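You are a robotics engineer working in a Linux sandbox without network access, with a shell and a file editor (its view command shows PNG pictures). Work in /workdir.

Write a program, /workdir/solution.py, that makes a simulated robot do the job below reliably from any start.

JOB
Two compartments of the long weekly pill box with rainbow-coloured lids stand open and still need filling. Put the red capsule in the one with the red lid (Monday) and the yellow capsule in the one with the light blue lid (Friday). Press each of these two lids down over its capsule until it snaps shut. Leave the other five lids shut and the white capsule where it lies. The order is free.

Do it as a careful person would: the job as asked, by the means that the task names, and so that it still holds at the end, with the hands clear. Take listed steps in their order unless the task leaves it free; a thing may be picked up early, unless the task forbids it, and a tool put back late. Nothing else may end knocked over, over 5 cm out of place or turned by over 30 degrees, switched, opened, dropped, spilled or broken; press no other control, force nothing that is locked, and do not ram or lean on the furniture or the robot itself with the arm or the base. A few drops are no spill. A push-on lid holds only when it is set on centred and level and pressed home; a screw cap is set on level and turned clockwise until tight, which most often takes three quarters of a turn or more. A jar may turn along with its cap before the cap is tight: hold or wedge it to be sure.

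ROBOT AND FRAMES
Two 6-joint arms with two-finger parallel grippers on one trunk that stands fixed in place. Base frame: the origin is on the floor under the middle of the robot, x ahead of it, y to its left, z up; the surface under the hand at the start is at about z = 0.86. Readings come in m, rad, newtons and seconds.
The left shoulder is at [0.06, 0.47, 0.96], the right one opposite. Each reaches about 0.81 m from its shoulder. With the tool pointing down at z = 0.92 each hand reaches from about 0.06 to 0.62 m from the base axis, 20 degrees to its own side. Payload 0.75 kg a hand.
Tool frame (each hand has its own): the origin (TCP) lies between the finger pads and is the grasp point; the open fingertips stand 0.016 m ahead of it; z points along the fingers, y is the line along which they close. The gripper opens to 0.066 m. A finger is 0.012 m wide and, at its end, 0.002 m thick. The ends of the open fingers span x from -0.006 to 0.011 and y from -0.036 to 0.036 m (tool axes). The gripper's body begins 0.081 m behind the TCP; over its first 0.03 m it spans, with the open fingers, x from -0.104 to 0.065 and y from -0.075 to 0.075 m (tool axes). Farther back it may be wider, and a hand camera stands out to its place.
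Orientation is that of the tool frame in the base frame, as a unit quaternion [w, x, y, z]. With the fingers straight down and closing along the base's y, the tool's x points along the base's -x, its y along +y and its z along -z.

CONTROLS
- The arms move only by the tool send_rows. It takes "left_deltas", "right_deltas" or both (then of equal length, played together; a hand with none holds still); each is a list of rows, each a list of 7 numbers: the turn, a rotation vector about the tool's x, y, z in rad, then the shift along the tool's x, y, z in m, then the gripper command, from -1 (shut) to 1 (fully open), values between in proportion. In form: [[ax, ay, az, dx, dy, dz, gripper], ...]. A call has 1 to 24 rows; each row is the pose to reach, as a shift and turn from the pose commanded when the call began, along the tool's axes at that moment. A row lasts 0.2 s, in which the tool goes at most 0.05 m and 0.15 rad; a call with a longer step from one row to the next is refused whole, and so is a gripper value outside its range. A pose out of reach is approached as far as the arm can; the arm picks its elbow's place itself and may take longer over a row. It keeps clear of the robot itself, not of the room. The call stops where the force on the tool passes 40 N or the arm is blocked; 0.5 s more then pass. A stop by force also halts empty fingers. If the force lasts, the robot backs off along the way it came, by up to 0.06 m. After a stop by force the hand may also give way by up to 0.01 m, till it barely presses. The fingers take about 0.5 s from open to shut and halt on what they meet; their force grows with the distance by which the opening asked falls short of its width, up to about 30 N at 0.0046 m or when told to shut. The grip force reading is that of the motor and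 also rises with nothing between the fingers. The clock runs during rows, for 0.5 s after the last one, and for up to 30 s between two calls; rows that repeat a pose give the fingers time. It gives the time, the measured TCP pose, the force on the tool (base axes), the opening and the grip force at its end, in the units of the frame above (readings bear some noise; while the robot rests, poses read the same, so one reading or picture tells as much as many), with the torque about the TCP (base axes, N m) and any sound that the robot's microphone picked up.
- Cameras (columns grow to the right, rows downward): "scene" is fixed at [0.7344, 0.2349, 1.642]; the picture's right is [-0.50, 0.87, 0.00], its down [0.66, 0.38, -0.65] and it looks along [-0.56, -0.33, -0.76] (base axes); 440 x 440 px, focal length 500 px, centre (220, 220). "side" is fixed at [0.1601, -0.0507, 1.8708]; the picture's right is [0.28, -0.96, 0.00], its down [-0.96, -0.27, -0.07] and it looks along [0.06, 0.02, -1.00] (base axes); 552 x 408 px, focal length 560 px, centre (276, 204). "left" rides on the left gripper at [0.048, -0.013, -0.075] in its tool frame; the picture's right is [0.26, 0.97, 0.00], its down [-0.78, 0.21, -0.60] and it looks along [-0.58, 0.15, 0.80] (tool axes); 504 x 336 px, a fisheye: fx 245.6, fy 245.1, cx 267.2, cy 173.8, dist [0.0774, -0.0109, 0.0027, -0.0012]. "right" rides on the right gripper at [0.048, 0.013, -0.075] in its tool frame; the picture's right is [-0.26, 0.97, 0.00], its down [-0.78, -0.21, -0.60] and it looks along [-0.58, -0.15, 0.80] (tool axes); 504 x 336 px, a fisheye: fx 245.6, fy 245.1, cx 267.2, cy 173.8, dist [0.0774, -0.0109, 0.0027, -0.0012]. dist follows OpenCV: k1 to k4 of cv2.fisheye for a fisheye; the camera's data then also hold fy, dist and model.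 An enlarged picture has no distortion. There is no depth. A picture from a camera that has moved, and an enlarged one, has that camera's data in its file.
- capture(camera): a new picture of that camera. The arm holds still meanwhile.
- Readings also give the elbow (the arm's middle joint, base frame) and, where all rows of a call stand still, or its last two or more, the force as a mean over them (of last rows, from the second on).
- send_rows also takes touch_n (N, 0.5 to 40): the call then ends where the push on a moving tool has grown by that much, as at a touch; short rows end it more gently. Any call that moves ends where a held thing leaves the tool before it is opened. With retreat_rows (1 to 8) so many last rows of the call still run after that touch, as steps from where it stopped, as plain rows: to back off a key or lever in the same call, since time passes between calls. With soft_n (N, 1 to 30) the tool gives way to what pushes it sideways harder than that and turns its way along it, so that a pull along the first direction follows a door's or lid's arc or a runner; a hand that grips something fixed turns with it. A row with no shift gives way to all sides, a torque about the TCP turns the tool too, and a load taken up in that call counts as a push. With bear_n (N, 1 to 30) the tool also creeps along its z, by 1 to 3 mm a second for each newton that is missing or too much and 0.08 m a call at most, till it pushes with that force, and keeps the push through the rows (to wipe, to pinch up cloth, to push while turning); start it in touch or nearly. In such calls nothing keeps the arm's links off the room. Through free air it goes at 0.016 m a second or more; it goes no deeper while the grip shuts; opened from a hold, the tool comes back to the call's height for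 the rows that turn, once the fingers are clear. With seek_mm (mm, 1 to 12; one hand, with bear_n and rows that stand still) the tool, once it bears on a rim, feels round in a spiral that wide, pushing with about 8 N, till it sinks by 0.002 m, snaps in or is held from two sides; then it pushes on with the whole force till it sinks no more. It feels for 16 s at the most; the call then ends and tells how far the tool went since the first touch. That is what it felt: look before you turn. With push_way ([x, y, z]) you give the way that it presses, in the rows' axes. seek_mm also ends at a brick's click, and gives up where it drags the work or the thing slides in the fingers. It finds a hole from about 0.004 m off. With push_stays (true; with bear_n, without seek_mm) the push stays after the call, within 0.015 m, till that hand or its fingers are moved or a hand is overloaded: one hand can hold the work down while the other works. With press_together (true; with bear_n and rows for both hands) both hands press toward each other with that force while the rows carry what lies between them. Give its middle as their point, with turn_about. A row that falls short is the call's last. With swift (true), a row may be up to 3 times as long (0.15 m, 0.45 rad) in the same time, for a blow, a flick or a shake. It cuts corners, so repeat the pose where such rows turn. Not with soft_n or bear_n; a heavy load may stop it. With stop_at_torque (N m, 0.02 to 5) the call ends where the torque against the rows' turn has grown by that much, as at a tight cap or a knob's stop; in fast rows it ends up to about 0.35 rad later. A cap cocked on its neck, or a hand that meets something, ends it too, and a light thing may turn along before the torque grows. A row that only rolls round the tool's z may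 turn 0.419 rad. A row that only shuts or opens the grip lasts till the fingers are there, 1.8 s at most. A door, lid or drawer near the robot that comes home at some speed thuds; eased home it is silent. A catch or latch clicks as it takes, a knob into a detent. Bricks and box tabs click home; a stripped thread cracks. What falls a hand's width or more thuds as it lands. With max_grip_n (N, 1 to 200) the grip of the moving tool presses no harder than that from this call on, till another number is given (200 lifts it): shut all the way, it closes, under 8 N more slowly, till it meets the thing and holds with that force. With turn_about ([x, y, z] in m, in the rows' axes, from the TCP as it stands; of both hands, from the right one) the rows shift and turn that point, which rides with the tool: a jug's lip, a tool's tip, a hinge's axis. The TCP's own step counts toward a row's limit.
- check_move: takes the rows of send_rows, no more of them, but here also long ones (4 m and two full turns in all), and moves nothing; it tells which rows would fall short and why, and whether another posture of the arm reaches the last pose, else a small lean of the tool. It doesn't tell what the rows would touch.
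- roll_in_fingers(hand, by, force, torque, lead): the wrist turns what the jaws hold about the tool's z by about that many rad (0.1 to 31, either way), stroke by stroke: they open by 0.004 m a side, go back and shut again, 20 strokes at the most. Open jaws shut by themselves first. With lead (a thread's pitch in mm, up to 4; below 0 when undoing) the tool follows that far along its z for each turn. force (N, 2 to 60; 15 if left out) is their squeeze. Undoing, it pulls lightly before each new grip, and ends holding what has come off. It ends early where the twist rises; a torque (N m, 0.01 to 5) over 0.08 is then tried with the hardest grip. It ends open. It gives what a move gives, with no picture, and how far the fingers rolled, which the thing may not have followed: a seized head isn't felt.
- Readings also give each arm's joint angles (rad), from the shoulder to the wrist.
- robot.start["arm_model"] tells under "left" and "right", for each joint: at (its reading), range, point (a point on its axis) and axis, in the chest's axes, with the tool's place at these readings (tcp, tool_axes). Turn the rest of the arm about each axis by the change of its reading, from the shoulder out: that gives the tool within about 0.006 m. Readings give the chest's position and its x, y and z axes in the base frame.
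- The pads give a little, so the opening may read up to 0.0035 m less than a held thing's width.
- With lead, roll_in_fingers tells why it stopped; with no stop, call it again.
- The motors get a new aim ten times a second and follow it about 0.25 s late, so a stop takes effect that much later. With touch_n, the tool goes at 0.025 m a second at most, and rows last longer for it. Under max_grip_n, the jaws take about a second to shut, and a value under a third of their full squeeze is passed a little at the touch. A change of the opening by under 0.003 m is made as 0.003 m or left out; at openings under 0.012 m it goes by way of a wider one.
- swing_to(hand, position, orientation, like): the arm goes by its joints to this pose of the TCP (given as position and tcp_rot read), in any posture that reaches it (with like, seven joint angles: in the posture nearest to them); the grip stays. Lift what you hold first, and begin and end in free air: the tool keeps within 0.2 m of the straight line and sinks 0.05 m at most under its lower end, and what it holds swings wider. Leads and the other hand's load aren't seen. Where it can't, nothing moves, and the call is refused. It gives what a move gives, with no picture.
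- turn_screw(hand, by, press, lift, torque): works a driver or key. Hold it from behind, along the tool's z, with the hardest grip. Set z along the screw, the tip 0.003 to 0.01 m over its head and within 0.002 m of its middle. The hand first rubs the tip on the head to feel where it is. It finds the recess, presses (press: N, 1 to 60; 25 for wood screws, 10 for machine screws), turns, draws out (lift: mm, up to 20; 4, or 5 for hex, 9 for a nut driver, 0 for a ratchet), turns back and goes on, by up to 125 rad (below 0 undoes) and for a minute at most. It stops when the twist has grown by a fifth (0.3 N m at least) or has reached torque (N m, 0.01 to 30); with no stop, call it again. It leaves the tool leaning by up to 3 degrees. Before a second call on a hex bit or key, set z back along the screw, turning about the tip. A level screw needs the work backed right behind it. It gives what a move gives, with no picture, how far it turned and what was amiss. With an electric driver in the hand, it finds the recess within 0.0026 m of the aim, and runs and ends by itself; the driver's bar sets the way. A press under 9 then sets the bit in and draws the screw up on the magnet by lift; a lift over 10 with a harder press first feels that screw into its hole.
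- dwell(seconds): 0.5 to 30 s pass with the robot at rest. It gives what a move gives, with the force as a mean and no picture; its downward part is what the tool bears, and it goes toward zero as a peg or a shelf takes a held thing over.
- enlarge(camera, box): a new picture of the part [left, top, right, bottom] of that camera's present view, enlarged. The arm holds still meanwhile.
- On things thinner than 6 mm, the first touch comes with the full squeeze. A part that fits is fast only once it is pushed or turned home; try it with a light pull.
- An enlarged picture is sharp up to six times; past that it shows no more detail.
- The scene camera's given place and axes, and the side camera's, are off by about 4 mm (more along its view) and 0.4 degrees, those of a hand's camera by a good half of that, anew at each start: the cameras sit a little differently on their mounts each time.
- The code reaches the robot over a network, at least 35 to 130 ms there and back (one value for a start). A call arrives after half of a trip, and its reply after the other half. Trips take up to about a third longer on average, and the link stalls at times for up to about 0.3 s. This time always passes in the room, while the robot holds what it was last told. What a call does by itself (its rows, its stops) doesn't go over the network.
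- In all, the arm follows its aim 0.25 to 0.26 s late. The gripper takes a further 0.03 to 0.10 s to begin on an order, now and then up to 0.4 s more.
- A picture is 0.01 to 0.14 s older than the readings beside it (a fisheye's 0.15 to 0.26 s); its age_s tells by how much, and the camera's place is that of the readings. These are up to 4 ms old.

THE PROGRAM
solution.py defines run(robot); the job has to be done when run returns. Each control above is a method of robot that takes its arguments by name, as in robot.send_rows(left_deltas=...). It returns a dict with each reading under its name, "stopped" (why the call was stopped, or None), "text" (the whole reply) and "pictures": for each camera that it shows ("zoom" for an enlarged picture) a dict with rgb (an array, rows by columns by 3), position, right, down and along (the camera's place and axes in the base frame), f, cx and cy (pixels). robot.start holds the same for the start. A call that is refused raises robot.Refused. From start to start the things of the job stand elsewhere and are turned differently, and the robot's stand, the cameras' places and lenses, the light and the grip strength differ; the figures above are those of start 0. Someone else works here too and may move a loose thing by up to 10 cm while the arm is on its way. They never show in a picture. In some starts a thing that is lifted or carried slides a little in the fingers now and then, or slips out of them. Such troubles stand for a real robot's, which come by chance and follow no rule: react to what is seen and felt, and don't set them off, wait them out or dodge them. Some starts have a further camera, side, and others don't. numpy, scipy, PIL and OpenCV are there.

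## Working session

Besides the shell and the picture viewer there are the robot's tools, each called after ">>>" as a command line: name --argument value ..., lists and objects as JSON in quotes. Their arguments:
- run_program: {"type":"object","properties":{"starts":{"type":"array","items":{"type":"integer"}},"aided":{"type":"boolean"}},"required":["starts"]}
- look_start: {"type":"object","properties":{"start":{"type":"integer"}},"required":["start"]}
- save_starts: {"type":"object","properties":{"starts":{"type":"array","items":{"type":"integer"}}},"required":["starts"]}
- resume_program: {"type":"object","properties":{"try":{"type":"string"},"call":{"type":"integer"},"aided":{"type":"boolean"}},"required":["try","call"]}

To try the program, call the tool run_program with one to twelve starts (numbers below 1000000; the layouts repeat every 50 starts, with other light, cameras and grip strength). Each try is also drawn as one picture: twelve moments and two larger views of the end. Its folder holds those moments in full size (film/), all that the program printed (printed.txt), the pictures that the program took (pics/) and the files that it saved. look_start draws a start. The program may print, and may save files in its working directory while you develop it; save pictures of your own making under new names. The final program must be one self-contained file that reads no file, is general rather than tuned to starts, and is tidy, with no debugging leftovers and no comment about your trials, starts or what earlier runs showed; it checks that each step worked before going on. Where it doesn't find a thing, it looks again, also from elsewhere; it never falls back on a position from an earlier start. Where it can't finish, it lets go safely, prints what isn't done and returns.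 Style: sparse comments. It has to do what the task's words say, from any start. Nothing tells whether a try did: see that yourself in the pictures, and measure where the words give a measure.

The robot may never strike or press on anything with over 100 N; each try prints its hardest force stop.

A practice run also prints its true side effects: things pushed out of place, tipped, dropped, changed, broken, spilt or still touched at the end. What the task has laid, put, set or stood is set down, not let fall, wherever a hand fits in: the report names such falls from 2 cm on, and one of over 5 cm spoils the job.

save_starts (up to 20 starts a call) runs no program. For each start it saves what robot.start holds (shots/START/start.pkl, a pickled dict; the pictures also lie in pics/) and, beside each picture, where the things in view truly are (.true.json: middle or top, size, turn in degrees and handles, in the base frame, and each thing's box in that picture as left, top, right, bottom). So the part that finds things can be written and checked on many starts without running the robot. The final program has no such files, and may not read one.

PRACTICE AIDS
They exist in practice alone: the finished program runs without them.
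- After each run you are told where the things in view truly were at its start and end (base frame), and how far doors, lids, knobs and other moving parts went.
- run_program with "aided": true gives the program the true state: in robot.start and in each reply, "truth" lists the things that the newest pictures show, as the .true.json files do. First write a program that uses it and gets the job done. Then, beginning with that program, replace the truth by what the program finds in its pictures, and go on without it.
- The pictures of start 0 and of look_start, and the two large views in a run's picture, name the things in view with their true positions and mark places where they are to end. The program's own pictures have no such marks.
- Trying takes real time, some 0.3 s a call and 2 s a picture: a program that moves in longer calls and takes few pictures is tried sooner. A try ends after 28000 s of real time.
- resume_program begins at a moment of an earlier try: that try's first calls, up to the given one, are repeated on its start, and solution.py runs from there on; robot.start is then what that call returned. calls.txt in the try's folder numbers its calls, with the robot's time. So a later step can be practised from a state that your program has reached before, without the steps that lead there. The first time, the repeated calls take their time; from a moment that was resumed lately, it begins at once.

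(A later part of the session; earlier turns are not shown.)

```bash
cd /workdir; cat dev/src/c_plan.py
```

```text
# ---------------------------------------------------------------- planning

TRAVEL = COUNTER + 0.095
LOOK_OPENING, PICK_OPENING, RELEASE_OPENING = 0.055, 0.02, 0.0125
HAND_CAMERA = np.array([0.048, 0, -0.075])
WIDE_OPEN, SWING = np.radians([120, 36])
Block = namedtuple("Block", "centre yaw half top weight")
Plan = namedtuple("Plan", "cost arm tips axes")


def at_height(point, z):
    return np.array([point[0], point[1], z])


def backed(tips, axes, z=TRAVEL):
    """Where the fingertips are at height z when they draw back along the fingers."""
    return tips + axes[..., 2] * (z - tips[..., 2:]) / axes[..., 2:, 2]


def hand_points(opening):
    """Points that outline the fingers, the gripper's body and the camera's line of sight."""
    points = []
    for depth, share, side in product((0, 0.005, 0.011, 0.018, 0.027, 0.038, 0.052, 0.068), (0, 0.5, 1), (-1, 1)):
        x = np.interp(share, (0, 1), (-0.0015 - 0.33 * depth, 0.0083 + 0.214 * depth))
        points.append([x, side * (opening / 2 + 0.0018 + 0.393 * depth), 0.016 - depth])
    rail = grid((-0.035, 0, 0.035), (-0.075, -0.04, 0.04, 0.075), (-0.081, -0.11))
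    spine = grid((-0.104, -0.07, 0.065), (-0.03, 0, 0.03), (-0.081, -0.11))
    return np.vstack([points, rail, spine, np.linspace(TIP, HAND_CAMERA, 8)]) - TIP


def block_at(box, day, x, y, top):
    return Block(box.place([np.mean(x), np.mean(y), 0], day), box.yaw, np.ptp([x, y], axis=1) / 2, COUNTER + top, 1)


def lid_blocks(box, days):
    return [block_at(box, day, (-0.014, 0.014), (y, y + 0.009), top)
            for day in days for y, top in ((0.02, 0.038), (0.029, 0.053), (0.038, 0.065))]


def box_blocks(box, open_days, hollow=None):
    """The box and its open lids as upright blocks; hollow is a compartment to leave free."""
    blocks = [block_at(box, day, (-0.016, 0.016), (-0.026, 0.021), LID_TOP) for day in range(7) if day != hollow]
    if hollow is not None:
        blocks += [block_at(box, hollow, (-0.016, 0.016), (y, y + 0.01), RIM) for y in (-0.028, 0.018)]
        blocks += [block_at(box, hollow, (x, x + 0.01), (-0.02, 0.02), RIM) for x in (-0.024, 0.014)]
    return blocks + lid_blocks(box, open_days)


def gaps(points, block):
    flat = np.abs((points - block.centre) @ turn(block.yaw * UP)[:, :2]) - block.half
    return np.maximum(flat.max(axis=-1), points[..., 2] - block.top)


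def blindness(box, tips, axes, opening):
    """A cost for first poses from which the hand's camera sees few of the shut lids."""
    lids = np.concatenate([box.place(on_lid(LID_SPOTS[::3]), day) for day in FILLED_DAYS])
    sight = (lids - tips[:, :1]) @ axes[:, 0] + TIP - HAND_CAMERA
    x, y, _ = np.moveaxis(HAND_CAMERA + sight * (TIP - HAND_CAMERA)[2] / sight[..., 2:], -1, 0)
    beside = np.abs(y) - opening / 2
    seen = (x < 0.048) & (np.abs(y) < 0.12) & ((beside < 0) | (x > 0.008 - 0.3 * beside))
    return 6 * np.maximum(1 - seen.mean(axis=1) / 0.6, 0) ** 2


def back_of_counter(x):
    """Tall things may stand beyond the work, so the hand had better stay in front of it."""
    return Block(np.array([max(0.5, x + 0.04) + 0.2, 0, 0]), 0, np.array([0.2, 1]), COUNTER + 0.15, 0.25)


def choices(degrees, scale, best=0):
    return [(np.radians(angle), ((angle - best) / scale) ** 2) for angle in degrees]


def attitudes(yaw, yaws, rolls, pitches):
    """Tool axes, both ways round, and costs for all mixes of the (angle, cost) choices."""
    mixes = grid(yaws, rolls, pitches)
    axes = pointing_down(mixes[..., 0] + [yaw, 0, 0])[:, None]
    return np.vstack([axes, axes * [-1, -1, 1]]), np.tile(mixes[..., 1].sum(axis=1), 2)


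def best_plan(arm, tips, axes, costs, opening, blocks):
    """Of several series of poses, the least awkward one that is in reach and clear of the blocks."""
    axes = np.broadcast_to(axes, (*tips.shape, 3))
    reach = norm(tips - axes @ WRIST_TO_TIP - arm.shoulder).max(axis=1)
    costs = costs + (np.maximum(reach - 0.55, 0) / 0.025) ** 2
    blocks = [*blocks, back_of_counter(tips[..., 0].mean(axis=0).max())]
    tips, axes, costs = (values[reach < LONGEST_REACH] for values in (tips, axes, costs))
    outline = hand_points(opening)
    points, margin = tips[:, :, None] + outline @ np.swapaxes(axes, 2, 3), 0.004 + 0.06 * norm(outline)
    for block in blocks:
        costs += block.weight * (np.maximum(margin - gaps(points, block), 0).max(axis=(1, 2)) / 0.003) ** 2
    best = Plan(np.inf, arm, None, None)
    for choice in np.argsort(costs):
        if costs[choice] > best.cost:
            break
        postures = [arm.posture(*pose) for pose in zip(tips[choice], axes[choice])]
        if all(joints is not None and abs(joints[5]) < 2.85 and abs(joints[5] - postures[0][5]) < 2 for joints in postures):
            cost = costs[choice] + 0.25 * abs(postures[0][5] - arm.joints[5])
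            best = cheapest([best, Plan(cost, arm, tips[choice], axes[choice])])
    return best


def cheapest(plans):
    return min(plans, key=lambda plan: plan.cost)


def descent(points, axes):
    """For each attitude, the tips of a way that comes in along the fingers and then goes through points."""
    tips = np.broadcast_to(points, (len(axes), len(points), 3))
    return np.hstack([backed(tips[:, :1], axes), tips])


def plan_pick(arm, box, capsule, open_days):
    axes, costs = attitudes(capsule.yaw, choices(range(-24, 25, 12), 14), choices((-15, -8, 0, 8, 15), 11),
                            choices(range(-30, 31, 10), 23))
    tips = descent(capsule.centre + np.outer([0.011, -CAPSULE_RADIUS], UP), axes)
    return best_plan(arm, tips, axes, costs, PICK_OPENING, box_blocks(box, open_days))


def plan_insert(arm, box, day, open_days):
    yaws = [(angle, 1.5 * np.cos(angle) ** 2) for angle in np.radians(range(0, 180, 15))]
    axes, costs = attitudes(box.yaw, yaws, choices(range(-20, 21, 10), 15), choices(range(-30, 31, 10), 23))
    tips = descent(box.place([[0, 0, RIM + 0.013], [0, 0, 0.012]], day), axes)
    return best_plan(arm, tips, axes, costs + blindness(box, tips, axes, 0), 2 * CAPSULE_RADIUS,
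                     box_blocks(box, open_days, day))


def plan_swing(arm, box, day, open_days, angle):
    """Poses to straddle the open lid, turn with it about its hinge till it is upright, and leave."""
    axes, costs = attitudes(box.yaw, [(0, 0)], choices(range(-30, 16, 5), 15, -15), choices(range(-20, 21, 10), 20))
    hinge, edge = box.place([HINGE, on_lid([0, LID_SIZE[1, 1]], angle)], day)
    foot, closing = hinge + 0.2 * (edge - hinge), axes[..., 1]
    grip = foot + closing * (closing @ (edge - foot))[..., None] / 2
    swings = [turn(box.axes[:, 0] * share * SWING) for share in (0, 0, 0.5, 1, 1)]
    tips = np.hstack([(grip - hinge) @ swing.T + hinge for swing in swings])
    axes = np.hstack([swing @ axes for swing in swings])
    tips[:, [0, -1]] = backed(tips[:, [0, -1]], axes[:, [0, -1]])
    return best_plan(arm, tips, axes, costs + blindness(box, tips, axes, LOOK_OPENING), 0.035,
                     lid_blocks(box, open_days - {day}))


def lid_stroke(box, day):
    """The fingertips' way from behind the upright lid, ever downward, to its front end."""
    arc = np.radians(np.arange(75, 0, -10))
    spots = [(0.041, 0.062), *zip(HINGE[1] - 0.036 * np.cos(arc), HINGE[2] + 0.002 + 0.034 * np.sin(arc))]
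    return box.place([[0, y, z] for y, z in spots], day)


def plan_press(arm, box, day, open_days):
    leans = choices(range(-20, 21, 10), 18)
    axes, costs = attitudes(box.yaw, choices((-30, 0, 30), 25), leans, leans)
    first, last = lid_stroke(box, day)[[0, -1]]
    tips = descent([last, first + 0.025 * UP, first], axes)
    return best_plan(arm, tips, axes, costs + blindness(box, tips, axes, LOOK_OPENING), 0, lid_blocks(box, open_days - {day}))


def relay_spots(arms, box, open_days, views):
    """Bare places on the counter that both arms reach, best first."""
    spots = grid(np.arange(0.3, 0.47, 0.02), np.arange(-0.2, 0.21, 0.02), [COUNTER + CAPSULE_RADIUS])
    costs = sum((np.maximum(norm(spots + WRIST_TO_TIP - arm.shoulder) - 0.55, 0) / 0.04) ** 2 for arm in arms)
    room = np.min([gaps(spots, block) for block in box_blocks(box, open_days)], axis=0)
    costs += (np.maximum(0.06 - room, 0) / 0.012) ** 2 + (np.mean([clutter(view, spots) for view in views], axis=0) / 0.04) ** 2
    return spots[np.argsort(costs)]
```

```bash
cd /workdir; cat dev/src/d_job.py
```

```text
# ---------------------------------------------------------------- the job

RELAY_COST = 5
SEARCH_PLACES = ((0.27, 0.33), (0.42, 0.33), (0.42, 0.16), (0.27, 0.08))


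class Job:
    def __init__(self, robot):
        self.robot = robot
        self.arms = [Arm(robot, name) for name in ("left", "right")]
        for arm in self.arms:
            arm.calibrate(robot.start["pictures"][arm.name])
        self.cameras = [name for name in ("side", "scene") if name in robot.start["pictures"]]
        self.box, self.views, self.misses = None, [], []
        self.open_days = {dose.day for dose in DOSES}

    def other(self, arm):
        return self.arms[arm is self.arms[0]]

    def carrier(self):
        return next((arm for arm in self.arms if arm.opening == 0 and 0.004 < arm.width < 0.01), None)

    def rise(self, arm):
        if arm.tip[2] < TRAVEL - 0.01:
            arm.follow([backed(arm.tip, arm.axes)], step=0.015)

    def park(self, arm):
        home = np.array([0.25, 0.48 * arm.side, 1.08])
        if norm(arm.tip - home) > 0.04:
            self.rise(arm)
            arm.follow([home], pointing_down([0, 0, 0]), step=0.035)

    def travel(self, plan, opening):
        arm = plan.arm
        if plan.tips is None:
            raise Trouble("no arm reaches there")
        self.park(self.other(arm))
        self.rise(arm)
        arm.opening = opening
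        arm.go(plan.tips[0], arm.skew.T @ plan.axes[0], within=0.006, step=0.028)

    # Finding things

    def outlooks(self):
        """Views by camera: first from the fixed cameras, then from the hands above the counter."""
        for arm in self.arms:
            self.park(arm)
        yield {camera: View(self.robot.capture(camera=camera)["pictures"][camera]) for camera in self.cameras}
        for arm in self.arms:
            if arm is not self.carrier():
                self.park(self.other(arm))
                arm.opening = FULL_OPENING
                for x, y in SEARCH_PLACES:
                    arm.follow([[x, y * arm.side, 1.06]], pointing_down([0, 0, 0]), step=0.035)
                    yield {arm.name: arm.look()}

    def close_up(self, camera, view, point, size):
        shape = np.array(view.value.shape[::-1])
        half = np.clip(size * view.pixels_per_metre(point), shape[0] / 6, shape[1] - 2) / 2
        middle = np.clip(view.project(point), half, shape - half)
        box = np.r_[middle - half, middle + half].astype(int).tolist()
        return View(self.robot.enlarge(camera=camera, box=box)["pictures"]["zoom"])

    def survey_box(self):
        for views in self.outlooks():
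            boxes = [box for box in map(find_box, views.values()) if box]
            if boxes:
                self.box, self.views = max(boxes, key=lambda box: box.support), list(views.values())
                return
        raise Trouble("the pill box is not to be seen")

    def survey_capsule(self, dose):
        def trust(capsule):
            return capsule.quality * 0.6 ** sum(norm(capsule.centre - miss) < 0.02 for miss in self.misses)

        found = []
        for views in self.outlooks():
            for camera, view in views.items():
                for rough in find_capsules(view, dose)[:3]:
                    closer = find_capsules(self.close_up(camera, view, rough.centre, 0.06), dose)
                    found += [capsule for capsule in closer if norm(capsule.centre - rough.centre) < 0.015]
            if any(trust(capsule) > 0.7 for capsule in found):
                break
        return max((capsule for capsule in found if trust(capsule) > 0.2), key=trust, default=None)

    def spot(self, arm, dose, expected, within):
        for capsule in find_capsules(arm.look(), dose):
            if norm(capsule.centre - expected.centre) < within:
                return capsule
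        self.misses.append(expected.centre)
        raise Trouble(f"the {dose.colour} capsule is not where it was seen")

    def see_box(self, arm, day):
        """Measure the box from the hand, and by its level the hand's true tilt. Gives how far off it was."""
        arm.view = arm.look()
        box = find_box(arm.view, self.box, 0.07 if np.allclose(arm.skew, np.eye(3)) else 0.01)
        if box is None:
            return None
        level = turn(np.cross(box.axes[:, 2], UP))
        arm.skew = level @ arm.skew
        arm.view.origin, arm.view.axes = level @ (arm.view.origin - arm.tip) + arm.tip, arm.view.axes @ level.T
        before, self.box = self.box, Box(level @ (box.origin - arm.tip) + arm.tip, level @ box.axes)
        ends = [[0, -0.06, 0], [0, 0.06, 0]]
        return norm(self.box.place(ends, day) - before.place(ends, day)).max()

    def hover(self, planner, arms, day, opening, *details):
        """Go to a plan's first pose and plan anew from there, till the box is where the plan has it."""
        for _ in range(4):
            plan = cheapest(planner(arm, self.box, day, self.open_days, *details) for arm in arms)
            self.travel(plan, opening)
            off = self.see_box(plan.arm, day)
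            if off is None:
                self.survey_box()
            elif off < 0.02:
                again = planner(plan.arm, self.box, day, self.open_days, *details)
                if again.tips is not None:
                    return again
        raise Trouble("the hand can't get a steady look at the box")

    def confirm_box(self, arm, day):
        if (self.see_box(arm, day) or 0) > 0.012:
            raise Trouble("the box has moved")

    # Capsules

    def pick(self, arm, dose, capsule):
        for _ in range(4):
            self.travel(plan_pick(arm, self.box, capsule, self.open_days), LOOK_OPENING)
            before, capsule = capsule, self.spot(arm, dose, capsule, 0.14)
            if norm(capsule.centre - before.centre) < 0.025 and abs(wrap(capsule.yaw - before.yaw, np.pi)) < 0.17:
                break
        arm.opening = PICK_OPENING
        for height in (0.04, 0.015):
            arm.go(backed(at_height(capsule.centre, COUNTER + 0.015), arm.axes, COUNTER + height), within=0.002, step=0.015)
            capsule = self.spot(arm, dose, capsule, 0.015)
        for depth in (0.003, 0.006, 0.01):
            arm.follow([at_height(capsule.centre, COUNTER - depth)], step=0.005, touching=True)
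            if arm.tip[2] > COUNTER - depth + 0.0022:
                break
        arm.grip(0)
        if self.carrier() is not arm:
            arm.grip(PICK_OPENING)
            raise Trouble(f"the fingers missed the {dose.colour} capsule")
        self.rise(arm)

    def relay(self, giver, dose):
        """Lay the capsule on the counter between the arms and take it up with the other one."""
        taker, options = self.other(giver), []
        for spot in relay_spots(self.arms, self.box, self.open_days, self.views)[:4]:
            for arm in self.arms:
                capsule = Capsule(spot, heading(spot - arm.shoulder), CAPSULE_LENGTH, 1)
                give, take = (plan_pick(each, self.box, capsule, self.open_days) for each in (giver, taker))
                options.append((give.cost + take.cost, give))
        plan = min(options, key=lambda option: option[0])[1]
        self.travel(plan, 0)
        if self.carrier() is not giver:
            raise Trouble(f"the {dose.colour} capsule slipped out")
        giver.go(plan.tips[1], step=0.015)
        giver.follow([plan.tips[2] + 0.001 * UP], step=0.004, touching=True)
        giver.grip(PICK_OPENING)
        laid = Capsule(giver.tip + CAPSULE_RADIUS * UP, heading(giver.axes[:, 0]), CAPSULE_LENGTH, 1)
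        self.rise(giver)
        self.pick(taker, dose, self.spot(giver, dose, laid, 0.06))

    def insert(self, arm, dose):
        plan = self.hover(plan_insert, [arm], dose.day, 0)
        self.travel(plan, 0)
        arm.go(plan.tips[1], within=0.002, step=0.012)
        self.confirm_box(arm, dose.day)
        if self.carrier() is not arm:
            raise Trouble(f"the {dose.colour} capsule slipped out")
        above, inside = self.box.place([[0, 0, RIM + 0.006], [0, 0, 0.011]], dose.day)
        arm.go(above, within=0.0015, step=0.005)
        arm.follow([inside], step=0.005, touching=True)
        if arm.tip[2] > inside[2] + 0.005:
            raise Trouble("the capsule doesn't go in")
        arm.grip(RELEASE_OPENING)
        arm.follow([above, backed(above, arm.axes)], step=0.012)

    def filled(self, dose):
        """Look into the compartment, from two sides if need be."""
        for planner in (plan_insert, plan_press):
            arm = self.hover(planner, self.arms, dose.day, LOOK_OPENING).arm
            if lies_in(arm.view, self.box, dose):
                return True
        return False

    def fill(self, dose):
        def effort(arm):
            costs = [plan_insert(each, self.box, dose.day, self.open_days).cost for each in (arm, self.other(arm))]
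            return min(costs[0], costs[1] + RELAY_COST), costs[0] > costs[1] + RELAY_COST

        if not self.carrier():
            self.survey_box()
            capsule = self.survey_capsule(dose)
            if capsule is None:
                if self.filled(dose):
                    return
                raise Trouble(f"the {dose.colour} capsule is not to be seen")
            self.pick(min(self.arms, key=lambda arm: plan_pick(arm, self.box, capsule, self.open_days).cost + effort(arm)[0]),
                      dose, capsule)
        arm = self.carrier()
        if arm and effort(arm)[1]:
            self.relay(arm, dose)
        arm = self.carrier()
        if arm is None:
            raise Trouble(f"the {dose.colour} capsule slipped out")
        self.insert(arm, dose)
        arm.grip(LOOK_OPENING)
        if not (self.see_box(arm, dose.day) is not None and lies_in(arm.view, self.box, dose) or self.filled(dose)):
            raise Trouble(f"the {dose.colour} capsule is not in its compartment")

    # Lids

    def swing_lid(self, day, angle):
        """The box is too light to push against, so the lid is turned upright between the fingers."""
        plan = self.hover(plan_swing, self.arms, day, LOOK_OPENING, angle)
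        arm, lid = plan.arm, self.box.axes @ (on_lid([0, LID_SIZE[1, 1]], angle) - HINGE)
        span = 0.8 * abs(plan.axes[1][:, 1] @ lid) + 0.003
        self.travel(plan, span + 0.02)
        arm.go(plan.tips[1], within=0.002, step=0.012)
        before = self.box.place(HINGE, day)
        self.confirm_box(arm, day)
        tips = plan.tips + self.box.place(HINGE, day) - before
        arm.go(tips[1], within=0.002, step=0.005)
        arm.grip(span)
        arm.follow(tips[2:4], arm.skew.T @ plan.axes[3], step=0.001, touching=True)
        arm.grip(span + 0.02)
        self.rise(arm)

    def press_lid(self, plan, day):
        """Stroke the lid down with shut fingers and press till it clicks. Gives whether it did."""
        arm, stroke, clicks = plan.arm, lid_stroke(self.box, day), plan.arm.clicks
        self.travel(plan, 0)
        arm.follow(plan.tips[2:3])
        arm.go(stroke[0], within=0.003, step=0.012)
        arm.follow(stroke[1:], step=0.006, touching=True)
        arm.follow([at_height(stroke[-1], stroke[-1][2] - 0.005)], step=0.003, touching=True)
        for force in (4, 8, 12, 17, 22, 27):
            if arm.clicks == clicks:
                arm.press(force)
        self.rise(arm)
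        return arm.clicks > clicks

    def shut(self, dose):
        clicked = False
        self.swing_lid(dose.day, WIDE_OPEN)
        for _ in range(5):
            plan = self.hover(plan_press, self.arms, dose.day, LOOK_OPENING)
            angle = lid_angle(plan.arm.view, self.box, dose.day)
            if clicked and angle is not None and angle < 0.2:
                self.open_days.discard(dose.day)
                return
            if angle is not None and angle > np.radians(106):
                self.swing_lid(dose.day, min(angle, WIDE_OPEN))
            else:
                clicked = self.press_lid(plan, dose.day)
        raise Trouble("it doesn't snap shut")

    def attempt(self, step, dose, tries):
        for _ in range(tries):
            try:
                step(dose)
                return True
            except (Trouble, self.robot.Refused) as trouble:
                print(f"{dose.name}: {trouble}")
        return False


def run(robot):
    job = Job(robot)
    for dose in DOSES:
        job.attempt(job.fill, dose, 5) and job.attempt(job.shut, dose, 1)
    for arm in job.arms:
        job.park(arm)
```

```bash
cd /workdir; cat dev/tr.sh; cat dev/lm.py; dev/tr.sh 010_start0 | cut -c1-170
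```

```text
#!/bin/bash
# tr.sh RUN [from-call] [to-call]: compact trace
f=$(ls -d /workdir/runs/$1* | head -1)/trace.txt
awk -v a=${2:-0} -v b=${3:-99999} '/^#[0-9]/{n=substr($1,2)+0} n>=a&&n<=b' $f | sed -E 's/ F \[[^]]*\]//; s/ +/ /g; s/\[ /[/g; s/ t[0-9]+\.[0-9] / /' | cut -c1-150
import sys,pickle,glob
from PIL import Image, ImageDraw
def log(run): return pickle.load(open(glob.glob(f'/workdir/runs/{run}*')[0]+'/log.pkl','rb'))
def sheet(ims,cols=4,w=420,out='/workdir/dev/m.png'):
    ims=[(t,i.resize((w,int(i.height*w/i.width)),Image.LANCZOS)) for t,i in ims]
    h=max(i.height for t,i in ims); im=Image.new('RGB',(w*cols,h*((len(ims)+cols-1)//cols)))
    for k,(t,i) in enumerate(ims):
        ImageDraw.Draw(i).text((3,i.height-14),str(t),fill=(0,255,255)); im.paste(i,(w*(k%cols),h*(k//cols)))
    im.save(out)
if __name__=='__main__':
    L=log(sys.argv[1]); ns=list(map(int,sys.argv[2:]))
    sheet([(e['n'],Image.fromarray(e['pic']['rgb'][:240,40:480])) for e in L if not ns or e['n'] in ns],4,380)
#1 l to [250. 480. 1080.] err [-2.2 1.6 -0.8] w 0.066
#2 r to [250. -480. 1080.] err [-1.3 0.1 0.4] w 0.066
 box support 178
 box support 154
== box [289.8 35.6 860. ] -114.7
 #6 f560 [343.4 206.4] q0.86
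 #7 f2486 [343.4 206.4] q0.95
 #7 f500 [346.3 205.5] q0.92
 #8 f2971 [346.3 205.5] q0.94
== survey red (array([343.4, 206.4, 863.7]), -162, 0.95)
#9 l to [343.4 206.4 955. ] err [-1.5 -5.8 -1.6] w 0.054
#10 l to [343.4 206.4 955. ] err [-1.6 -0.7 -3.3] w 0.054
 plan 0.3 [18. 0. 0.]
 truth iron [342. 207. 864.] y176.0 t0 monlid 120.0 fish [439. -296. 864.] y129.0 t0 frilid 120.0 week [288. 37. 871.] y-115.0 t0
#11 spot [336.6 204.1 863.7] rel [4.8 -0.6 88.1] -159 len 18.1 q 0.94
#12 l to [336.8 204. 900. ] err [-1.5 -0.4 -1.8] w 0.0247
#13 l to [336.8 204. 900. ] err [-0.2 1.5 -0.2] w 0.0216
#14 spot [339.1 206.2 863.7] rel [-2.7 -0.6 36.1] -159 len 18.7 q 0.96
#15 l to [339.1 206.2 875. ] err [1.6 0.2 1.1] w 0.0216
#16 spot [339.8 206.9 863.7] rel [0.7 0.6 12.4] -160 len 18.6 q 0.95
#17 l to [339.8 206.9 857. ] err [0.9 -0.1 3.7] w 0.0211
#18 grip 0 w 0.0072 f 16.3
#19 l to [341.5 203.4 955. ] err [0.8 0.3 0.2] w 0.007
== done pick 
#20 l to [327.5 117.3 955. ] err [0.3 1.7 -1.8] w 0.007
 plan 0.4 [-25. 0. 0.]
 truth iron [331. 118. 957.] y150.0 t82
 box support 175
#21 box [289. 36.1 860.6] -112.1 off 5.9 skew [1.6 -1.7 0. ]
#22 l to [322.8 119.5 955. ] err [-0.3 -0.6 0.1] w 0.007
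 plan 0.2 [-22. 0. 0.]
#23 l to [322.8 119.5 895.6] err [0.1 -0.4 1.2] w 0.007
 truth iron [325. 118. 900.] y151.0 t80
 box support 115
#24 box [290.7 36. 860.8] -111.7 off 1.4 skew [1.4 -1.7 0. ]
#25 l to [323.9 119.7 888.8] err [-0.4 -0.5 -0.6] w 0.007
#26 l to [323.9 119.7 871.8] err [0.5 -0.3 0. ] w 0.007
#27 grip 0.0125 w 0.012 f 0.0
#28 l to [325.6 121.8 955. ] err [-0.7 -0.4 0.1] w 0.012
== done insert 
#29 grip 0.055 w 0.0552 f 0.1
 truth iron [326. 116. 867.] y165.0 t117
 box support 174
#30 box [289.5 35.8 861. ] -112.1 off 1.2 skew [1.5 -1.9 0. ]
 lies in True
#31 l to [363.4 102.9 955. ] err [0.9 0. -1.7] w 0.0552
 plan 0.5 [-112. -10. 0.]
 box support 128
#32 box [290. 34.8 862.1] -112.7 off 2.4 skew [1.7 -2.4 0. ]
#33 l to [364.4 101.2 955. ] err [-0.5 -0.7 -0.6] w 0.0403
 plan 0.1 [-113. -10. 0.]
#34 l to [354.2 105.5 891.9] err [-0.4 -1.4 -0.4] w 0.0372
 box support 92
#35 box [289.7 33.9 860.5] -112.1 off 2.4 skew [1.7 -2.4 0. ]
#36 l to [353.1 105.2 890.3] err [-0.8 0.2 -0.8] w 0.0372
#37 grip 0.01637927826198071 w 0.0158 f 0.0
#38 l to [347.4 107.6 895.7] err [1.2 1.1 2.3] w 0.0158
#39 grip 0.03637927826198071 w 0.036 f 0.1
#40 l to [325.1 120.9 955. ] err [0.2 1.8 3. ] w 0.036
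== done swing_lid 
#41 l to [309.3 123.1 955. ] err [0.6 -0.9 1.3] w 0.055
 plan 0.1 [-112. 0. 0.]
 truth monlid 90.9 frilid 120.0
 box support 159
#42 box [289.5 36.8 861.4] -112.2 off 3.1 skew [1.4 -2.3 0. ]
 lid angle 0 90
#43 l to [309.3 126. 955. ] err [-0.3 0.4 -1.6] w 0.0372
 plan 0.0 [-112. 0. 0.]
#44 l to [361.5 104.6 948.4] err [1.3 -0.5 -1. ] w 0.0103
#45 l to [361.5 104.6 923.4] err [0.3 0.5 1.8] w 0.0
#46 l to [309.3 126. 889.3] err [-0.5 0.1 -0.4] w 0.0
#47 l to [309.3 126. 884.3] err [0.4 -1.1 3.7] w 0.0
#48 press 4 tip [309.8 124.9 887.6] clicks 0
#49 press 8 tip [309.8 125. 887.5] clicks 0
#50 press 12 tip [309.9 125.1 887.1] clicks 0
#51 press 17 tip [309.9 125.2 886.8] clicks 0
#52 press 22 tip [309.5 125.6 884.9] clicks 1
#53 l to [311.8 127.7 955. ] err [-1.4 0.8 -1.7] w 0.0
== done press_lid True
#54 l to [309.3 126. 955. ] err [0.7 0.6 1.6] w 0.0552
 plan 0.0 [-112. 0. 0.]
 truth iron [326. 117. 867.] y165.0 t117 monlid -0.0 frilid 120.0
 box support 161
#55 box [290. 36.8 860.6] -112.3 off 1.0 skew [1.5 -2.3 0. ]
 lid angle 0 0.0
#56 l to [250. 480. 1080.] err [-0.5 -0.4 0.1] w 0.0552
 box support 179
 box support 157
== box [289.8 35.9 860. ] -114.8
 #60 f560 [442.1 -297.7] q0.92
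 #61 f2486 [441.8 -297.8] q0.96
 #61 f500 [442.2 -296.6] q0.90
 #62 f3012 [441.8 -296.3] q0.85
== survey yellow (array([441.8, -297.8, 863.7]), 152, 0.96)
#64 r to [416.1 -283.9 955. ] err [-0.8 7.3 -1. ] w 0.0542
#65 r to [416.1 -283.9 955. ] err [-1.9 -0.1 -4.6] w 0.0542
 plan 1.2 [152. 0. 20.]
#66 spot [434.6 -297.1 863.7] rel [-6.2 1.4 89.8] 150 len 18.4 q 0.98
#67 r to [426.8 -292.8 900. ] err [0.4 -1.2 -1.3] w 0.0278
#68 spot [435.7 -299.7 863.7] rel [-2. 0.8 36.4] 149 len 18.8 q 0.99
#69 r to [435.7 -299.7 875. ] err [-0. 1.3 1.1] w 0.0187
#70 spot [436.9 -300. 863.7] rel [-2.4 0.8 12.3] 150 len 19.0 q 0.75
#71 r to [436.9 -300. 857. ] err [-0.2 1.5 3.4] w 0.0182
#72 grip 0 w 0.007 f 23.3
#73 r to [407.3 -280.9 955. ] err [-1.9 -0.4 -0.3] w 0.007
== done pick 
#74 r to [277.2 8.6 955. ] err [1.6 0.8 -2.4] w 0.007
 plan 0.8 [155. 0. 0.]
 truth fish [280. 12. 953.] y145.0 t63
 box support 155
#75 box [289. 34.8 860.6] -115.9 off 2.8 skew [-0.3 -2. 0. ]
#76 r to [275.9 7.8 955. ] err [-0.5 -1.8 -3.9] w 0.007
 plan 0.7 [154. 0. 0.]
#77 r to [275.9 7.8 895.6] err [1.5 0.8 2. ] w 0.007
#78 r to [275.9 7.8 895.6] err [0.9 -1.1 -0.3] w 0.007
 truth fish [279. 9. 895.] y145.0 t65
 box support 121
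#79 box [289. 34.1 861. ] -116.3 off 1.1 skew [-0.8 -1.5 0. ]
#80 r to [275.7 7.2 889. ] err [0.6 0.1 0.1] w 0.007
#81 r to [275.7 7.2 872. ] err [0.4 -0.1 0.5] w 0.007
#82 grip 0.0125 w 0.013 f 0.2
#83 r to [277.8 8. 955. ] err [0.1 -0.1 0.1] w 0.013
== done insert 
#84 grip 0.055 w 0.0547 f 0.1
 truth fish [275. 11. 867.] y144.0 t63
 box support 155
#85 box [288.8 34.5 860.7] -116.0 off 0.7 skew [-0.5 -1.7 0. ]
 lies in True
#86 r to [313.2 -24. 955. ] err [-0.3 -0.7 1.6] w 0.0547
 plan 0.6 [64. 15. -10.]
 box support 105
#87 box [291.1 36.7 861.8] -116.1 off 3.5 skew [-0.6 -2.6 0. ]
#88 r to [315.3 -21.5 955. ] err [0.1 -0. 0.7] w 0.0367
 plan 0.3 [64. 15. -10.]
#89 r to [305.1 -3.6 891.5] err [0.3 0.7 1.6] w 0.0329
 box support 70
#90 box [290.5 35.8 862.8] -116.7 off 1.9 skew [-1.4 -1.9 0. ]
#91 r to [304.2 -4.5 892.4] err [0.5 0.6 -2. ] w 0.0329
#92 r to [304.2 -4.5 892.4] err [-0.9 -0.7 -0.6] w 0.0329
#93 grip 0.013287693547544936 w 0.0122 f 0.0
#94 r to [299. -1.9 896.9] err [-0.6 0.3 0.6] w 0.0122
#95 grip 0.03328769354754493 w 0.0331 f 0.0
#96 r to [275.7 -3.6 955. ] err [-0.7 -0.9 -1.1] w 0.0331
== done swing_lid 
#97 r to [258.3 5.8 955. ] err [1.1 0.6 1.6] w 0.0552
 plan 0.3 [63. 0. -10.]
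 truth fish [275. 10. 867.] y144.0 t63 frilid 86.7
 box support 137
#98 box [289.9 33. 861.1] -116.1 off 3.9 skew [-0.9 -2. 0. ]
 lid angle 4 86
#99 r to [257.8 2.4 955. ] err [-0.4 0. 1.1] w 0.0391
 plan 0.3 [64. -0. -10.]
#100 r to [313.5 -11.9 948.1] err [-0.7 -1. -0. ] w 0.0139
#101 r to [313.5 -11.9 923.1] err [1. 0.6 1.1] w 0.0
#102 r to [262.9 12.8 889. ] err [0.5 0.4 1. ] w 0.0
#103 r to [262.9 12.8 884. ] err [0.7 0.9 4.1] w 0.0
#104 press 4 tip [263.7 13.7 888. ] clicks 0
#105 press 8 tip [263.5 13.5 887.8] clicks 0
#106 press 12 tip [263.2 12.7 886.9] clicks 1
#107 r to [259.1 1.1 955. ] err [1.1 0.1 -0.7] w 0.0
== done press_lid True
#108 r to [257.8 2.4 955. ] err [-0.2 0. 1. ] w 0.0552
 plan 0.3 [64. -0. -10.]
 truth monlid -0.0 fish [274. 9. 867.] y144.0 t63 frilid -0.0 week [288. 36. 871.] y-115.0 t0
 box support 144
#109 box [289.2 31.3 861.1] -116.2 off 1.9 skew [-0.9 -2. 0. ]
 lid angle 4 0.0
#110 r to [250. -480. 1080.] err [-1.1 1.9 -1.1] w 0.0552
```

```bash
cd /workdir; dev/tr.sh 010_start1 | cut -c1-130 | awk 'NR<=150'
```

```text
#1 l to [250. 480. 1080.] err [-3.7 4.1 -2.4] w 0.0659
#2 r to [250. -480. 1080.] err [-1.9 0.1 -1.5] w 0.0659
 box support 173
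 box support 161
== box [432.5 -74.6 860. ] 121.8
 #6 f546 [494.6 260. ] q0.90
 #7 f2420 [494.8 260.3] q0.92
 #7 f503 [498.9 246.8] q0.96
 #8 f3032 [499.1 247. ] q0.84
== survey red (array([494.8, 260.3, 863.7]), 69, 0.92)
#10 l to [450.7 231.5 955. ] err [-5.8 -18.8 0.9] w 0.0559
#11 l to [450.7 231.5 955. ] err [-1.8 -0.6 -2.6] w 0.0559
 plan 4.5 [-123. 15. 30.]
 truth iron [496. 262. 864.] y-131.0 t0 monlid 120.0 fish [368. -252. 864.] y-75.0 t0 frilid 120.0 week [434. -72. 871.] y121.0 t0
#12 spot [486.1 257.5 863.7] rel [-7.4 -6.8 99.3] 75 len 16.7 q 0.88
#13 l to [472.5 248.8 900. ] err [1.5 -0.8 2.4] w 0.0211
#14 l to [472.5 248.8 900. ] err [0.3 0.4 -0.2] w 0.0211
#15 spot [488.1 260.6 863.7] rel [-2.8 -3. 40.6] 76 len 17.2 q 0.90
#16 l to [488.1 260.6 875. ] err [-0.8 -0.9 -0. ] w 0.0211
#17 spot [489.5 262.2 863.7] rel [-2.7 -2.4 11.2] 74 len 17.3 q 0.92
#18 l to [489.5 262.2 857. ] err [0.6 -2.3 4.5] w 0.0216
#19 grip 0 w 0.0067 f 16.7
#20 l to [437.1 226.4 955. ] err [-1.2 2.8 -4.5] w 0.0067
== done pick 
#21 l to [320. 60. 955.] err [-0.1 1. 1.2] w 0.0067
 plan 0.0 [-116. 0. 0.]
#22 l to [320. 60. 874.7] err [0.6 -3.9 2.6] w 0.0067
#23 l to [320. 60. 874.7] err [0.1 0.8 -0.9] w 0.0067
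#24 l to [320. 60. 861.] err [-0.1 -1.8 3.8] w 0.007
#25 grip 0.02 w 0.02 f 0.0
#26 l to [319.6 59. 955. ] err [-1.3 0.4 -3.5] w 0.02
 truth iron [326. 67. 864.] y-140.0 t27
#27 spot [319.9 59.5 863.7] rel [0.1 2.8 87.8] 62 len 18.6 q 0.98
#29 l to [250. 480. 1080.] err [-2.2 3.1 -0.1] w 0.02
#30 r to [306.4 33.6 955. ] err [-4.7 4.3 -9.5] w 0.0559
#31 r to [306.4 33.6 955. ] err [0.4 -0.4 -3.8] w 0.0559
 plan 0.8 [62. 0. -20.]
#32 spot [327.2 62.2 863.7] rel [-3.5 -5. 94.2] 57 len 19.0 q 0.93
#33 r to [323.1 54.2 900. ] err [0.6 0.7 1.1] w 0.0211
#34 spot [327.5 64.4 863.7] rel [3.1 1. 38.7] 58 len 19.4 q 0.91
#35 r to [327.5 64.4 875. ] err [-0.3 -1.3 -1.2] w 0.0211
#36 spot [326.8 64.4 863.7] rel [2.5 1. 9.9] 59 len 19.9 q 0.94
#37 r to [326.8 64.4 857. ] err [-0.3 -0.4 4.5] w 0.0208
#38 grip 0 w 0.007 f 16.3
#39 r to [309.8 35.3 955. ] err [0.5 0.6 0. ] w 0.0073
== done pick 
== done relay 
#41 r to [458.8 -138.4 955. ] err [-0.5 -0.2 0.6] w 0.0073
 plan 14.8 [-148. 20. 10.]
 truth iron [455. -138. 955.] y21.0 t44
 box support 174
#42 box [437.9 -73.1 861.6] 119.7 off 4.6 skew [1. 0.2 0. ]
#43 r to [462.5 -138.3 955. ] err [-0.2 0.1 -0.3] w 0.0073
 plan 10.8 [-150. 20. 10.]
#44 r to [482.6 -151.3 896.6] err [0.1 -0.2 0.1] w 0.0073
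 truth iron [479. -151. 896.] y20.0 t45
 box support 79
#45 box [437.4 -72.2 860.9] 119.7 off 1.4 skew [0.6 0.3 -0. ]
#46 r to [482. -150.3 888.9] err [0.4 -0.3 -0.2] w 0.0073
#47 r to [482. -150.3 871.9] err [1.1 0.2 5. ] w 0.0073
 !insert: Trouble the capsule doesn't go in
Monday: the capsule doesn't go in
#48 r to [455.1 -131.2 955. ] err [-0.4 0.4 -0.1] w 0.0073
#49 r to [461.7 -137.1 955. ] err [-1.3 1.2 1.8] w 0.0073
 plan 12.2 [-150. 20. 10.]
 truth iron [457. -135. 956.] y20.0 t44 monlid 120.0 frilid 120.0
 box support 171
#50 box [437.7 -72.8 861.6] 119.7 off 1.0 skew [0.7 0.5 -0. ]
#51 r to [462.3 -138. 955. ] err [-0.4 -0.3 -0.9] w 0.0073
 plan 10.8 [-150. 20. 10.]
#52 r to [482.3 -151. 896.6] err [-0. -0.1 0.2] w 0.0073
 truth iron [479. -151. 894.] y20.0 t46
 box support 79
#53 box [437.5 -72.2 860.9] 120.0 off 1.3 skew [0.6 0.4 -0. ]
#54 r to [482.6 -150.2 888.9] err [0.8 0.1 -0.3] w 0.0073
#55 r to [482.6 -150.2 871.9] err [-0.4 -1.2 1.7] w 0.0073
#56 grip 0.0125 w 0.0119 f 0.1
#57 r to [459. -134.4 955. ] err [-0.9 1.2 -0.8] w 0.0124
== done insert 
#58 grip 0.055 w 0.0545 f 0.1
 truth iron [483. -152. 867.] y12.0 t9 monlid 120.0 frilid 120.0 week [433. -68. 871.] y121.0 t0
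 box support 176
#59 box [435.9 -69.3 861.6] 119.5 off 4.0 skew [0.6 0.6 -0. ]
 lies in True
#60 r to [413.6 -155.1 955. ] err [-0.4 -1.7 2.7] w 0.0545
 plan 17.3 [120. -30. 20.]
 box support 162
#61 box [436.3 -70.7 861.8] 119.4 off 1.7 skew [-0.1 1.1 -0. ]
#62 r to [414. -156.5 955. ] err [-1. 0. -1.3] w 0.0346
 plan 16.9 [119. -30. 20.]
#63 r to [458.2 -161.6 892.6] err [0.2 -1.1 0.2] w 0.0246
 box support 88
#64 box [436.3 -69.2 862.2] 119.4 off 1.5 skew [-0.2 1.1 -0. ]
#65 r to [458.2 -160.2 893.1] err [0.2 -1.1 -0.5] w 0.0246
#66 grip 0.0036400192430926107 w 0.003 f 0.0
#67 r to [463. -157.5 894.5] err [1.4 1.2 -1.2] w 0.0032
#68 grip 0.02364001924309261 w 0.0232 f 0.0
#69 r to [457.6 -134.1 955. ] err [0.2 2.8 -0.8] w 0.0232
== done swing_lid 
#70 r to [467.4 -137.7 955. ] err [-1.9 -1.6 -1.2] w 0.0551
 plan 3.1 [149. -10. 20.]
 truth iron [485. -151. 867.] y12.0 t9 monlid 88.3 frilid 120.0 week [434. -67. 871.] y122.0 t0
 box support 177
#71 box [436.8 -68.7 860.2] 120.2 off 3.1 skew [0. 0.8 -0. ]
 lid angle 0 86
#72 r to [468.1 -136.7 955. ] err [-1.7 -1. 0.7] w 0.0321
 plan 3.0 [150. -10. 20.]
#73 r to [446.7 -167.1 947.2] err [0.1 0.6 0.7] w 0.0003
#74 r to [446.7 -167.1 922.2] err [0.6 -0.5 3.3] w 0.0003
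#75 r to [446.7 -167.1 922.2] err [-0.6 -0.9 -1.2] w 0.0003
#76 r to [495.4 -138.7 888.1] err [0.7 -0.3 1.3] w 0.0003
#77 r to [495.4 -138.7 883.1] err [2.5 0.8 6. ] w 0.0003
#78 press 4 tip [498. -138. 888.9] clicks 0
#79 press 8 tip [496.3 -138.3 887.4] clicks 1
#80 r to [467.6 -137.2 955. ] err [0.3 -0.7 -3. ] w 0.0003
== done press_lid True
#81 r to [468.1 -136.7 955. ] err [-0.8 -0.4 -1.6] w 0.0554
 plan 3.0 [150. -10. 20.]
 truth iron [485. -150. 867.] y13.0 t9 monlid 0.0 frilid 120.0 week [434. -66. 871.] y122.0 t0
 box support 180
#82 box [436.5 -67.6 860.6] 120.9 off 2.3 skew [0.2 0.6 -0. ]
 lid angle 0 26
#83 r to [468.7 -135.2 955. ] err [0.3 0.8 0. ] w 0.0305
 plan 3.0 [151. -10. 20.]
#84 r to [447.5 -165.9 947.6] err [0.1 0.2 2.6] w 0.0
#85 r to [447.5 -165.9 922.6] err [1.2 -0.2 1.5] w 0.0
#86 r to [495.9 -136.9 888.5] err [-1. -0.3 -0.4] w 0.0
#87 r to [495.9 -136.9 883.5] err [0.5 0.2 3.6] w 0.0
#88 press 4 tip [496.5 -136.7 887. ] clicks 1
#89 press 8 tip [496.1 -136.8 886.8] clicks 1
#90 press 12 tip [495. -137. 886.4] clicks 1
#91 press 17 tip [492.9 -137.1 886.3] clicks 1
#92 press 22 tip [490.4 -137.3 886. ] clicks 1
#93 press 27 tip [486.5 -137.4 885.7] clicks 1
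#94 r to [464.6 -141.1 955. ] err [-1. 1. -2.4] w 0.0
== done press_lid False
#95 r to [468.7 -135.2 955. ] err [0.2 0.3 -0.7] w 0.0551
 plan 3.0 [151. -10. 20.]
 truth iron [474. -149. 867.] y12.0 t9 monlid -0.0 frilid 120.0 week [425. -64. 871.] y121.0 t0
 box support 174
#96 box [427.7 -65.1 861.1] 119.5 off 11.7 skew [0.3 0.5 -0. ]
 lid angle 0 22
#97 r to [458.5 -133.5 955. ] err [1. -0.8 0.8] w 0.0259
 plan 3.0 [150. -10. 20.]
#98 r to [436.4 -163.6 948.1] err [0.3 0.6 1.2] w 0.0
#99 r to [436.4 -163.6 923.1] err [0.8 -0.4 3.1] w 0.0
#100 r to [436.4 -163.6 923.1] err [-0.4 -0.8 -1.1] w 0.0
#101 r to [485.4 -135.8 889.1] err [-1.4 0. -1.5] w 0.0
#102 r to [485.4 -135.8 884.1] err [-0.3 0.7 3.2] w 0.0
#103 press 4 tip [485.2 -135.3 887.3] clicks 1
```

```bash
cd /workdir; dev/tr.sh 010_start1 176 | cut -c1-130 | head -80; cd dev; python3 lm.py 010_start1 82 96 111 125
```

```text
#176 r to [385.1 -32.6 955. ] err [-0.4 0.7 0.1] w 0.0073
 plan 2.0 [-156. 0. 0.]
#177 r to [385.1 -32.6 895.4] err [-0.3 -0.6 -0.7] w 0.0073
 truth fish [384. -31. 898.] y-165.0 t60
 box support 136
#178 box [398.1 -59.3 860.5] 114.6 off 0.9 skew [1.1 0.5 -0. ]
#179 r to [385.6 -32. 888.5] err [-0. -0.5 -0.5] w 0.0073
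#180 r to [385.6 -32. 871.5] err [0.2 -0.9 -1.1] w 0.0073
#181 grip 0.0125 w 0.0124 f 0.1
#182 r to [385. -30.5 955. ] err [0.3 0. 0.3] w 0.0124
== done insert 
#183 grip 0.055 w 0.0554 f 0.2
 truth iron [440. -146. 867.] y7.0 t9 fish [384. -30. 867.] y-164.0 t63 frilid 120.0
 box support 176
#184 box [398.3 -59.8 860.6] 114.4 off 0.7 skew [1.1 0.2 0. ]
 lies in True
#187 r to [250. -480. 1080.] err [-2.8 0.9 -0.7] w 0.0554
#188 l to [332.4 -29.9 955. ] err [-14.3 -7.5 -2.6] w 0.0551
#189 l to [332.4 -29.9 955. ] err [0.5 -0.3 0.5] w 0.0551
 plan 1.1 [-66. 15. -20.]
 box support 134
#190 box [395.2 -57.6 859.3] 119.2 off 9.5 skew [2.2 -2.2 0. ]
#191 l to [326.6 -33. 955. ] err [-0. 0.9 0. ] w 0.0354
 plan 1.0 [-61. 15. -20.]
#192 l to [354.2 -46.1 888.9] err [1.3 -0.2 -0.9] w 0.0324
 box support 93
#193 box [395.3 -57.6 859.5] 119.3 off 0.3 skew [2.4 -2.1 -0. ]
#194 l to [354.2 -46.2 889.2] err [0.3 -1.6 -0.7] w 0.0324
#195 grip 0.013286769203030329 w 0.0135 f 0.0
#196 l to [359.2 -43.4 893.6] err [0.9 -0.5 0.1] w 0.0135
#197 grip 0.03328676920303033 w 0.0335 f 0.1
#198 l to [371.8 -7.6 955. ] err [-0.1 0.8 1.2] w 0.0335
== done swing_lid 
#199 l to [250. 480. 1080.] err [-0. 1.6 1.1] w 0.0335
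#200 r to [383.6 -29.7 955. ] err [-4.4 2.8 -4.7] w 0.0554
#201 r to [383.6 -29.7 955. ] err [-0.6 0.4 -4.6] w 0.0554
 plan 0.6 [119. -10. 0.]
 truth monlid -0.0 fish [381. -32. 867.] y-163.0 t63 frilid 85.3 week [395. -58. 871.] y117.0 t0
 box support 106
#202 box [395.4 -60.1 860.9] 115.4 off 6.6 skew [1.5 0.2 0. ]
 lid angle 4 84
#203 r to [385.8 -31.4 955. ] err [0.3 -0. 1.8] w 0.0257
 plan 0.4 [115. -10. 0.]
#204 r to [345.5 -50.6 947.9] err [1.1 0.9 -1.5] w 0.0
#205 r to [345.5 -50.6 922.9] err [-1.1 -0.1 -1.2] w 0.0
#206 r to [396.4 -26.4 888.9] err [-0.9 -1.2 -0.6] w 0.0
#207 r to [396.4 -26.4 883.9] err [2.4 1.8 4. ] w 0.0
#208 press 4 tip [399.4 -24.3 887.4] clicks 1
#209 press 8 tip [399.4 -24.4 886.9] clicks 1
#210 press 12 tip [399.2 -24.3 886.9] clicks 1
#211 press 17 tip [397.9 -25.3 885.3] clicks 2
#212 r to [388.1 -30.8 955. ] err [0.6 0. 0.7] w 0.0
== done press_lid True
#213 r to [385.8 -31.4 955. ] err [0.5 -0.4 0.7] w 0.0554
 plan 0.4 [115. -10. 0.]
 truth monlid -0.0 fish [383. -30. 867.] y-163.0 t63 frilid -0.0 week [397. -56. 871.] y117.0 t0
 box support 120
#214 box [397.4 -57.6 861.1] 115.1 off 3.6 skew [1.7 -0. 0. ]
 lid angle 4 4
#216 r to [250. -480. 1080.] err [-3. 0.8 0.2] w 0.0554
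```

View /workdir/dev/m.png

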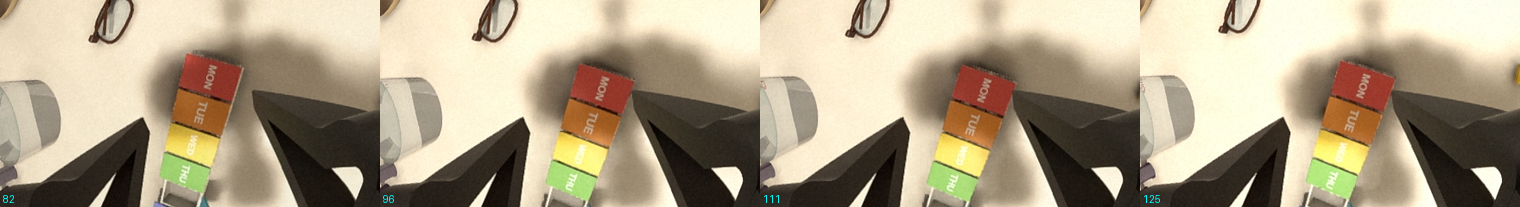

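```bash
cd /workdir; grep -E "press [0-9]" -B1 runs/010_start1/trace.txt | grep -v '^--' | cut -c1-150 | sed -n 1,24p; grep -E "press [0-9]" -B1 runs/010_start0/trace.txt | grep -v '^--'| cut -c1-150; sed -n 88,96p runs/010_start1/calls.txt | cut -c1-400; ls runs/010_start1
```

```text
#77 t129.0 r to [ 495.4 -138.7  883.1] err [2.5 0.8 6. ] F [-1.0, 1.1, 10.9] w 0.0003
#78 press 4 tip [ 498.  -138.   888.9] F [0.8, 0.5, 9.6] clicks 0
#79 press 8 tip [ 496.3 -138.3  887.4] F [-3.1, -4.8, 8.1] clicks 1
#87 t144.3 r to [ 495.9 -136.9  883.5] err [0.5 0.2 3.6] F [-1.2, -0.2, 10.3] w 0.0
#88 press 4 tip [ 496.5 -136.7  887. ] F [0.7, -0.7, 8.8] clicks 1
#89 press 8 tip [ 496.1 -136.8  886.8] F [0.7, -1.1, 10.7] clicks 1
#90 press 12 tip [ 495.  -137.   886.4] F [12.1, 7.6, 16.6] clicks 1
#91 press 17 tip [ 492.9 -137.1  886.3] F [2.7, -3.6, 16.9] clicks 1
#92 press 22 tip [ 490.4 -137.3  886. ] F [13.4, 7.1, 24.0] clicks 1
#93 press 27 tip [ 486.5 -137.4  885.7] F [13.7, 7.1, 25.9] clicks 1
#102 t166.8 r to [ 485.4 -135.8  884.1] err [-0.3  0.7  3.2] F [-10.0, -9.2, 7.5] w 0.0
#103 press 4 tip [ 485.2 -135.3  887.3] F [-3.3, -5.9, 6.9] clicks 1
#104 press 8 tip [ 485.  -135.3  887.1] F [-0.3, -4.1, 11.0] clicks 1
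#105 press 12 tip [ 483.4 -135.7  886.7] F [-1.0, -4.5, 13.0] clicks 1
#106 press 17 tip [ 480.3 -135.9  886.4] F [12.3, 8.1, 21.6] clicks 1
#107 press 22 tip [ 477.5 -136.2  885.8] F [11.8, 5.2, 22.7] clicks 1
#108 press 27 tip [ 473.3 -135.9  885.4] F [12.1, 4.4, 24.8] clicks 1
#116 t187.9 r to [ 473.3 -135.5  883.4] err [1.5 0.  4.3] F [0.1, -1.2, 9.5] w 0.0008
#117 press 4 tip [ 474.7 -135.5  887.4] F [1.2, 0.2, 8.2] clicks 1
#118 press 8 tip [ 474.4 -135.9  887.2] F [3.4, 1.1, 12.2] clicks 1
#119 press 12 tip [ 473.5 -136.3  887. ] F [-0.2, -4.3, 13.5] clicks 1
#120 press 17 tip [ 471.9 -136.4  886.6] F [8.5, 2.0, 19.1] clicks 1
#121 press 22 tip [ 468.5 -137.1  886.1] F [10.9, 4.4, 23.4] clicks 1
#122 press 27 tip [ 464.7 -137.1  885.7] F [15.3, 8.7, 26.8] clicks 1
#47 t70.2 l to [309.3 126.  884.3] err [ 0.4 -1.1  3.7] F [2.8, -2.3, 10.9] w 0.0
#48 press 4 tip [309.8 124.9 887.6] F [6.1, -9.5, 13.3] clicks 0
#49 press 8 tip [309.8 125.  887.5] F [5.7, -9.5, 14.6] clicks 0
#50 press 12 tip [309.9 125.1 887.1] F [4.1, -5.1, 15.2] clicks 0
#51 press 17 tip [309.9 125.2 886.8] F [6.3, -10.7, 18.3] clicks 0
#52 press 22 tip [309.5 125.6 884.9] F [6.9, -10.3, 20.7] clicks 1
#103 t155.8 r to [262.9  12.8 884. ] err [0.7 0.9 4.1] F [0.5, -1.9, 9.6] w 0.0
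#104 press 4 tip [263.7  13.7 888. ] F [0.1, -1.4, 8.0] clicks 0
#105 press 8 tip [263.5  13.5 887.8] F [-1.7, -3.3, 7.4] clicks 0
#106 press 12 tip [263.2  12.7 886.9] F [5.8, 11.0, 17.4] clicks 1
88 145.6 s send_rows
89 147.0 s send_rows
90 148.2 s send_rows
91 149.4 s send_rows
92 150.7 s send_rows
93 151.9 s send_rows
94 154.2 s send_rows
95 155.6 s send_rows
96 155.7 s capture
calls.txt
film
film.png
log.pkl
pics
printed.txt
solution.py
trace.txt
```

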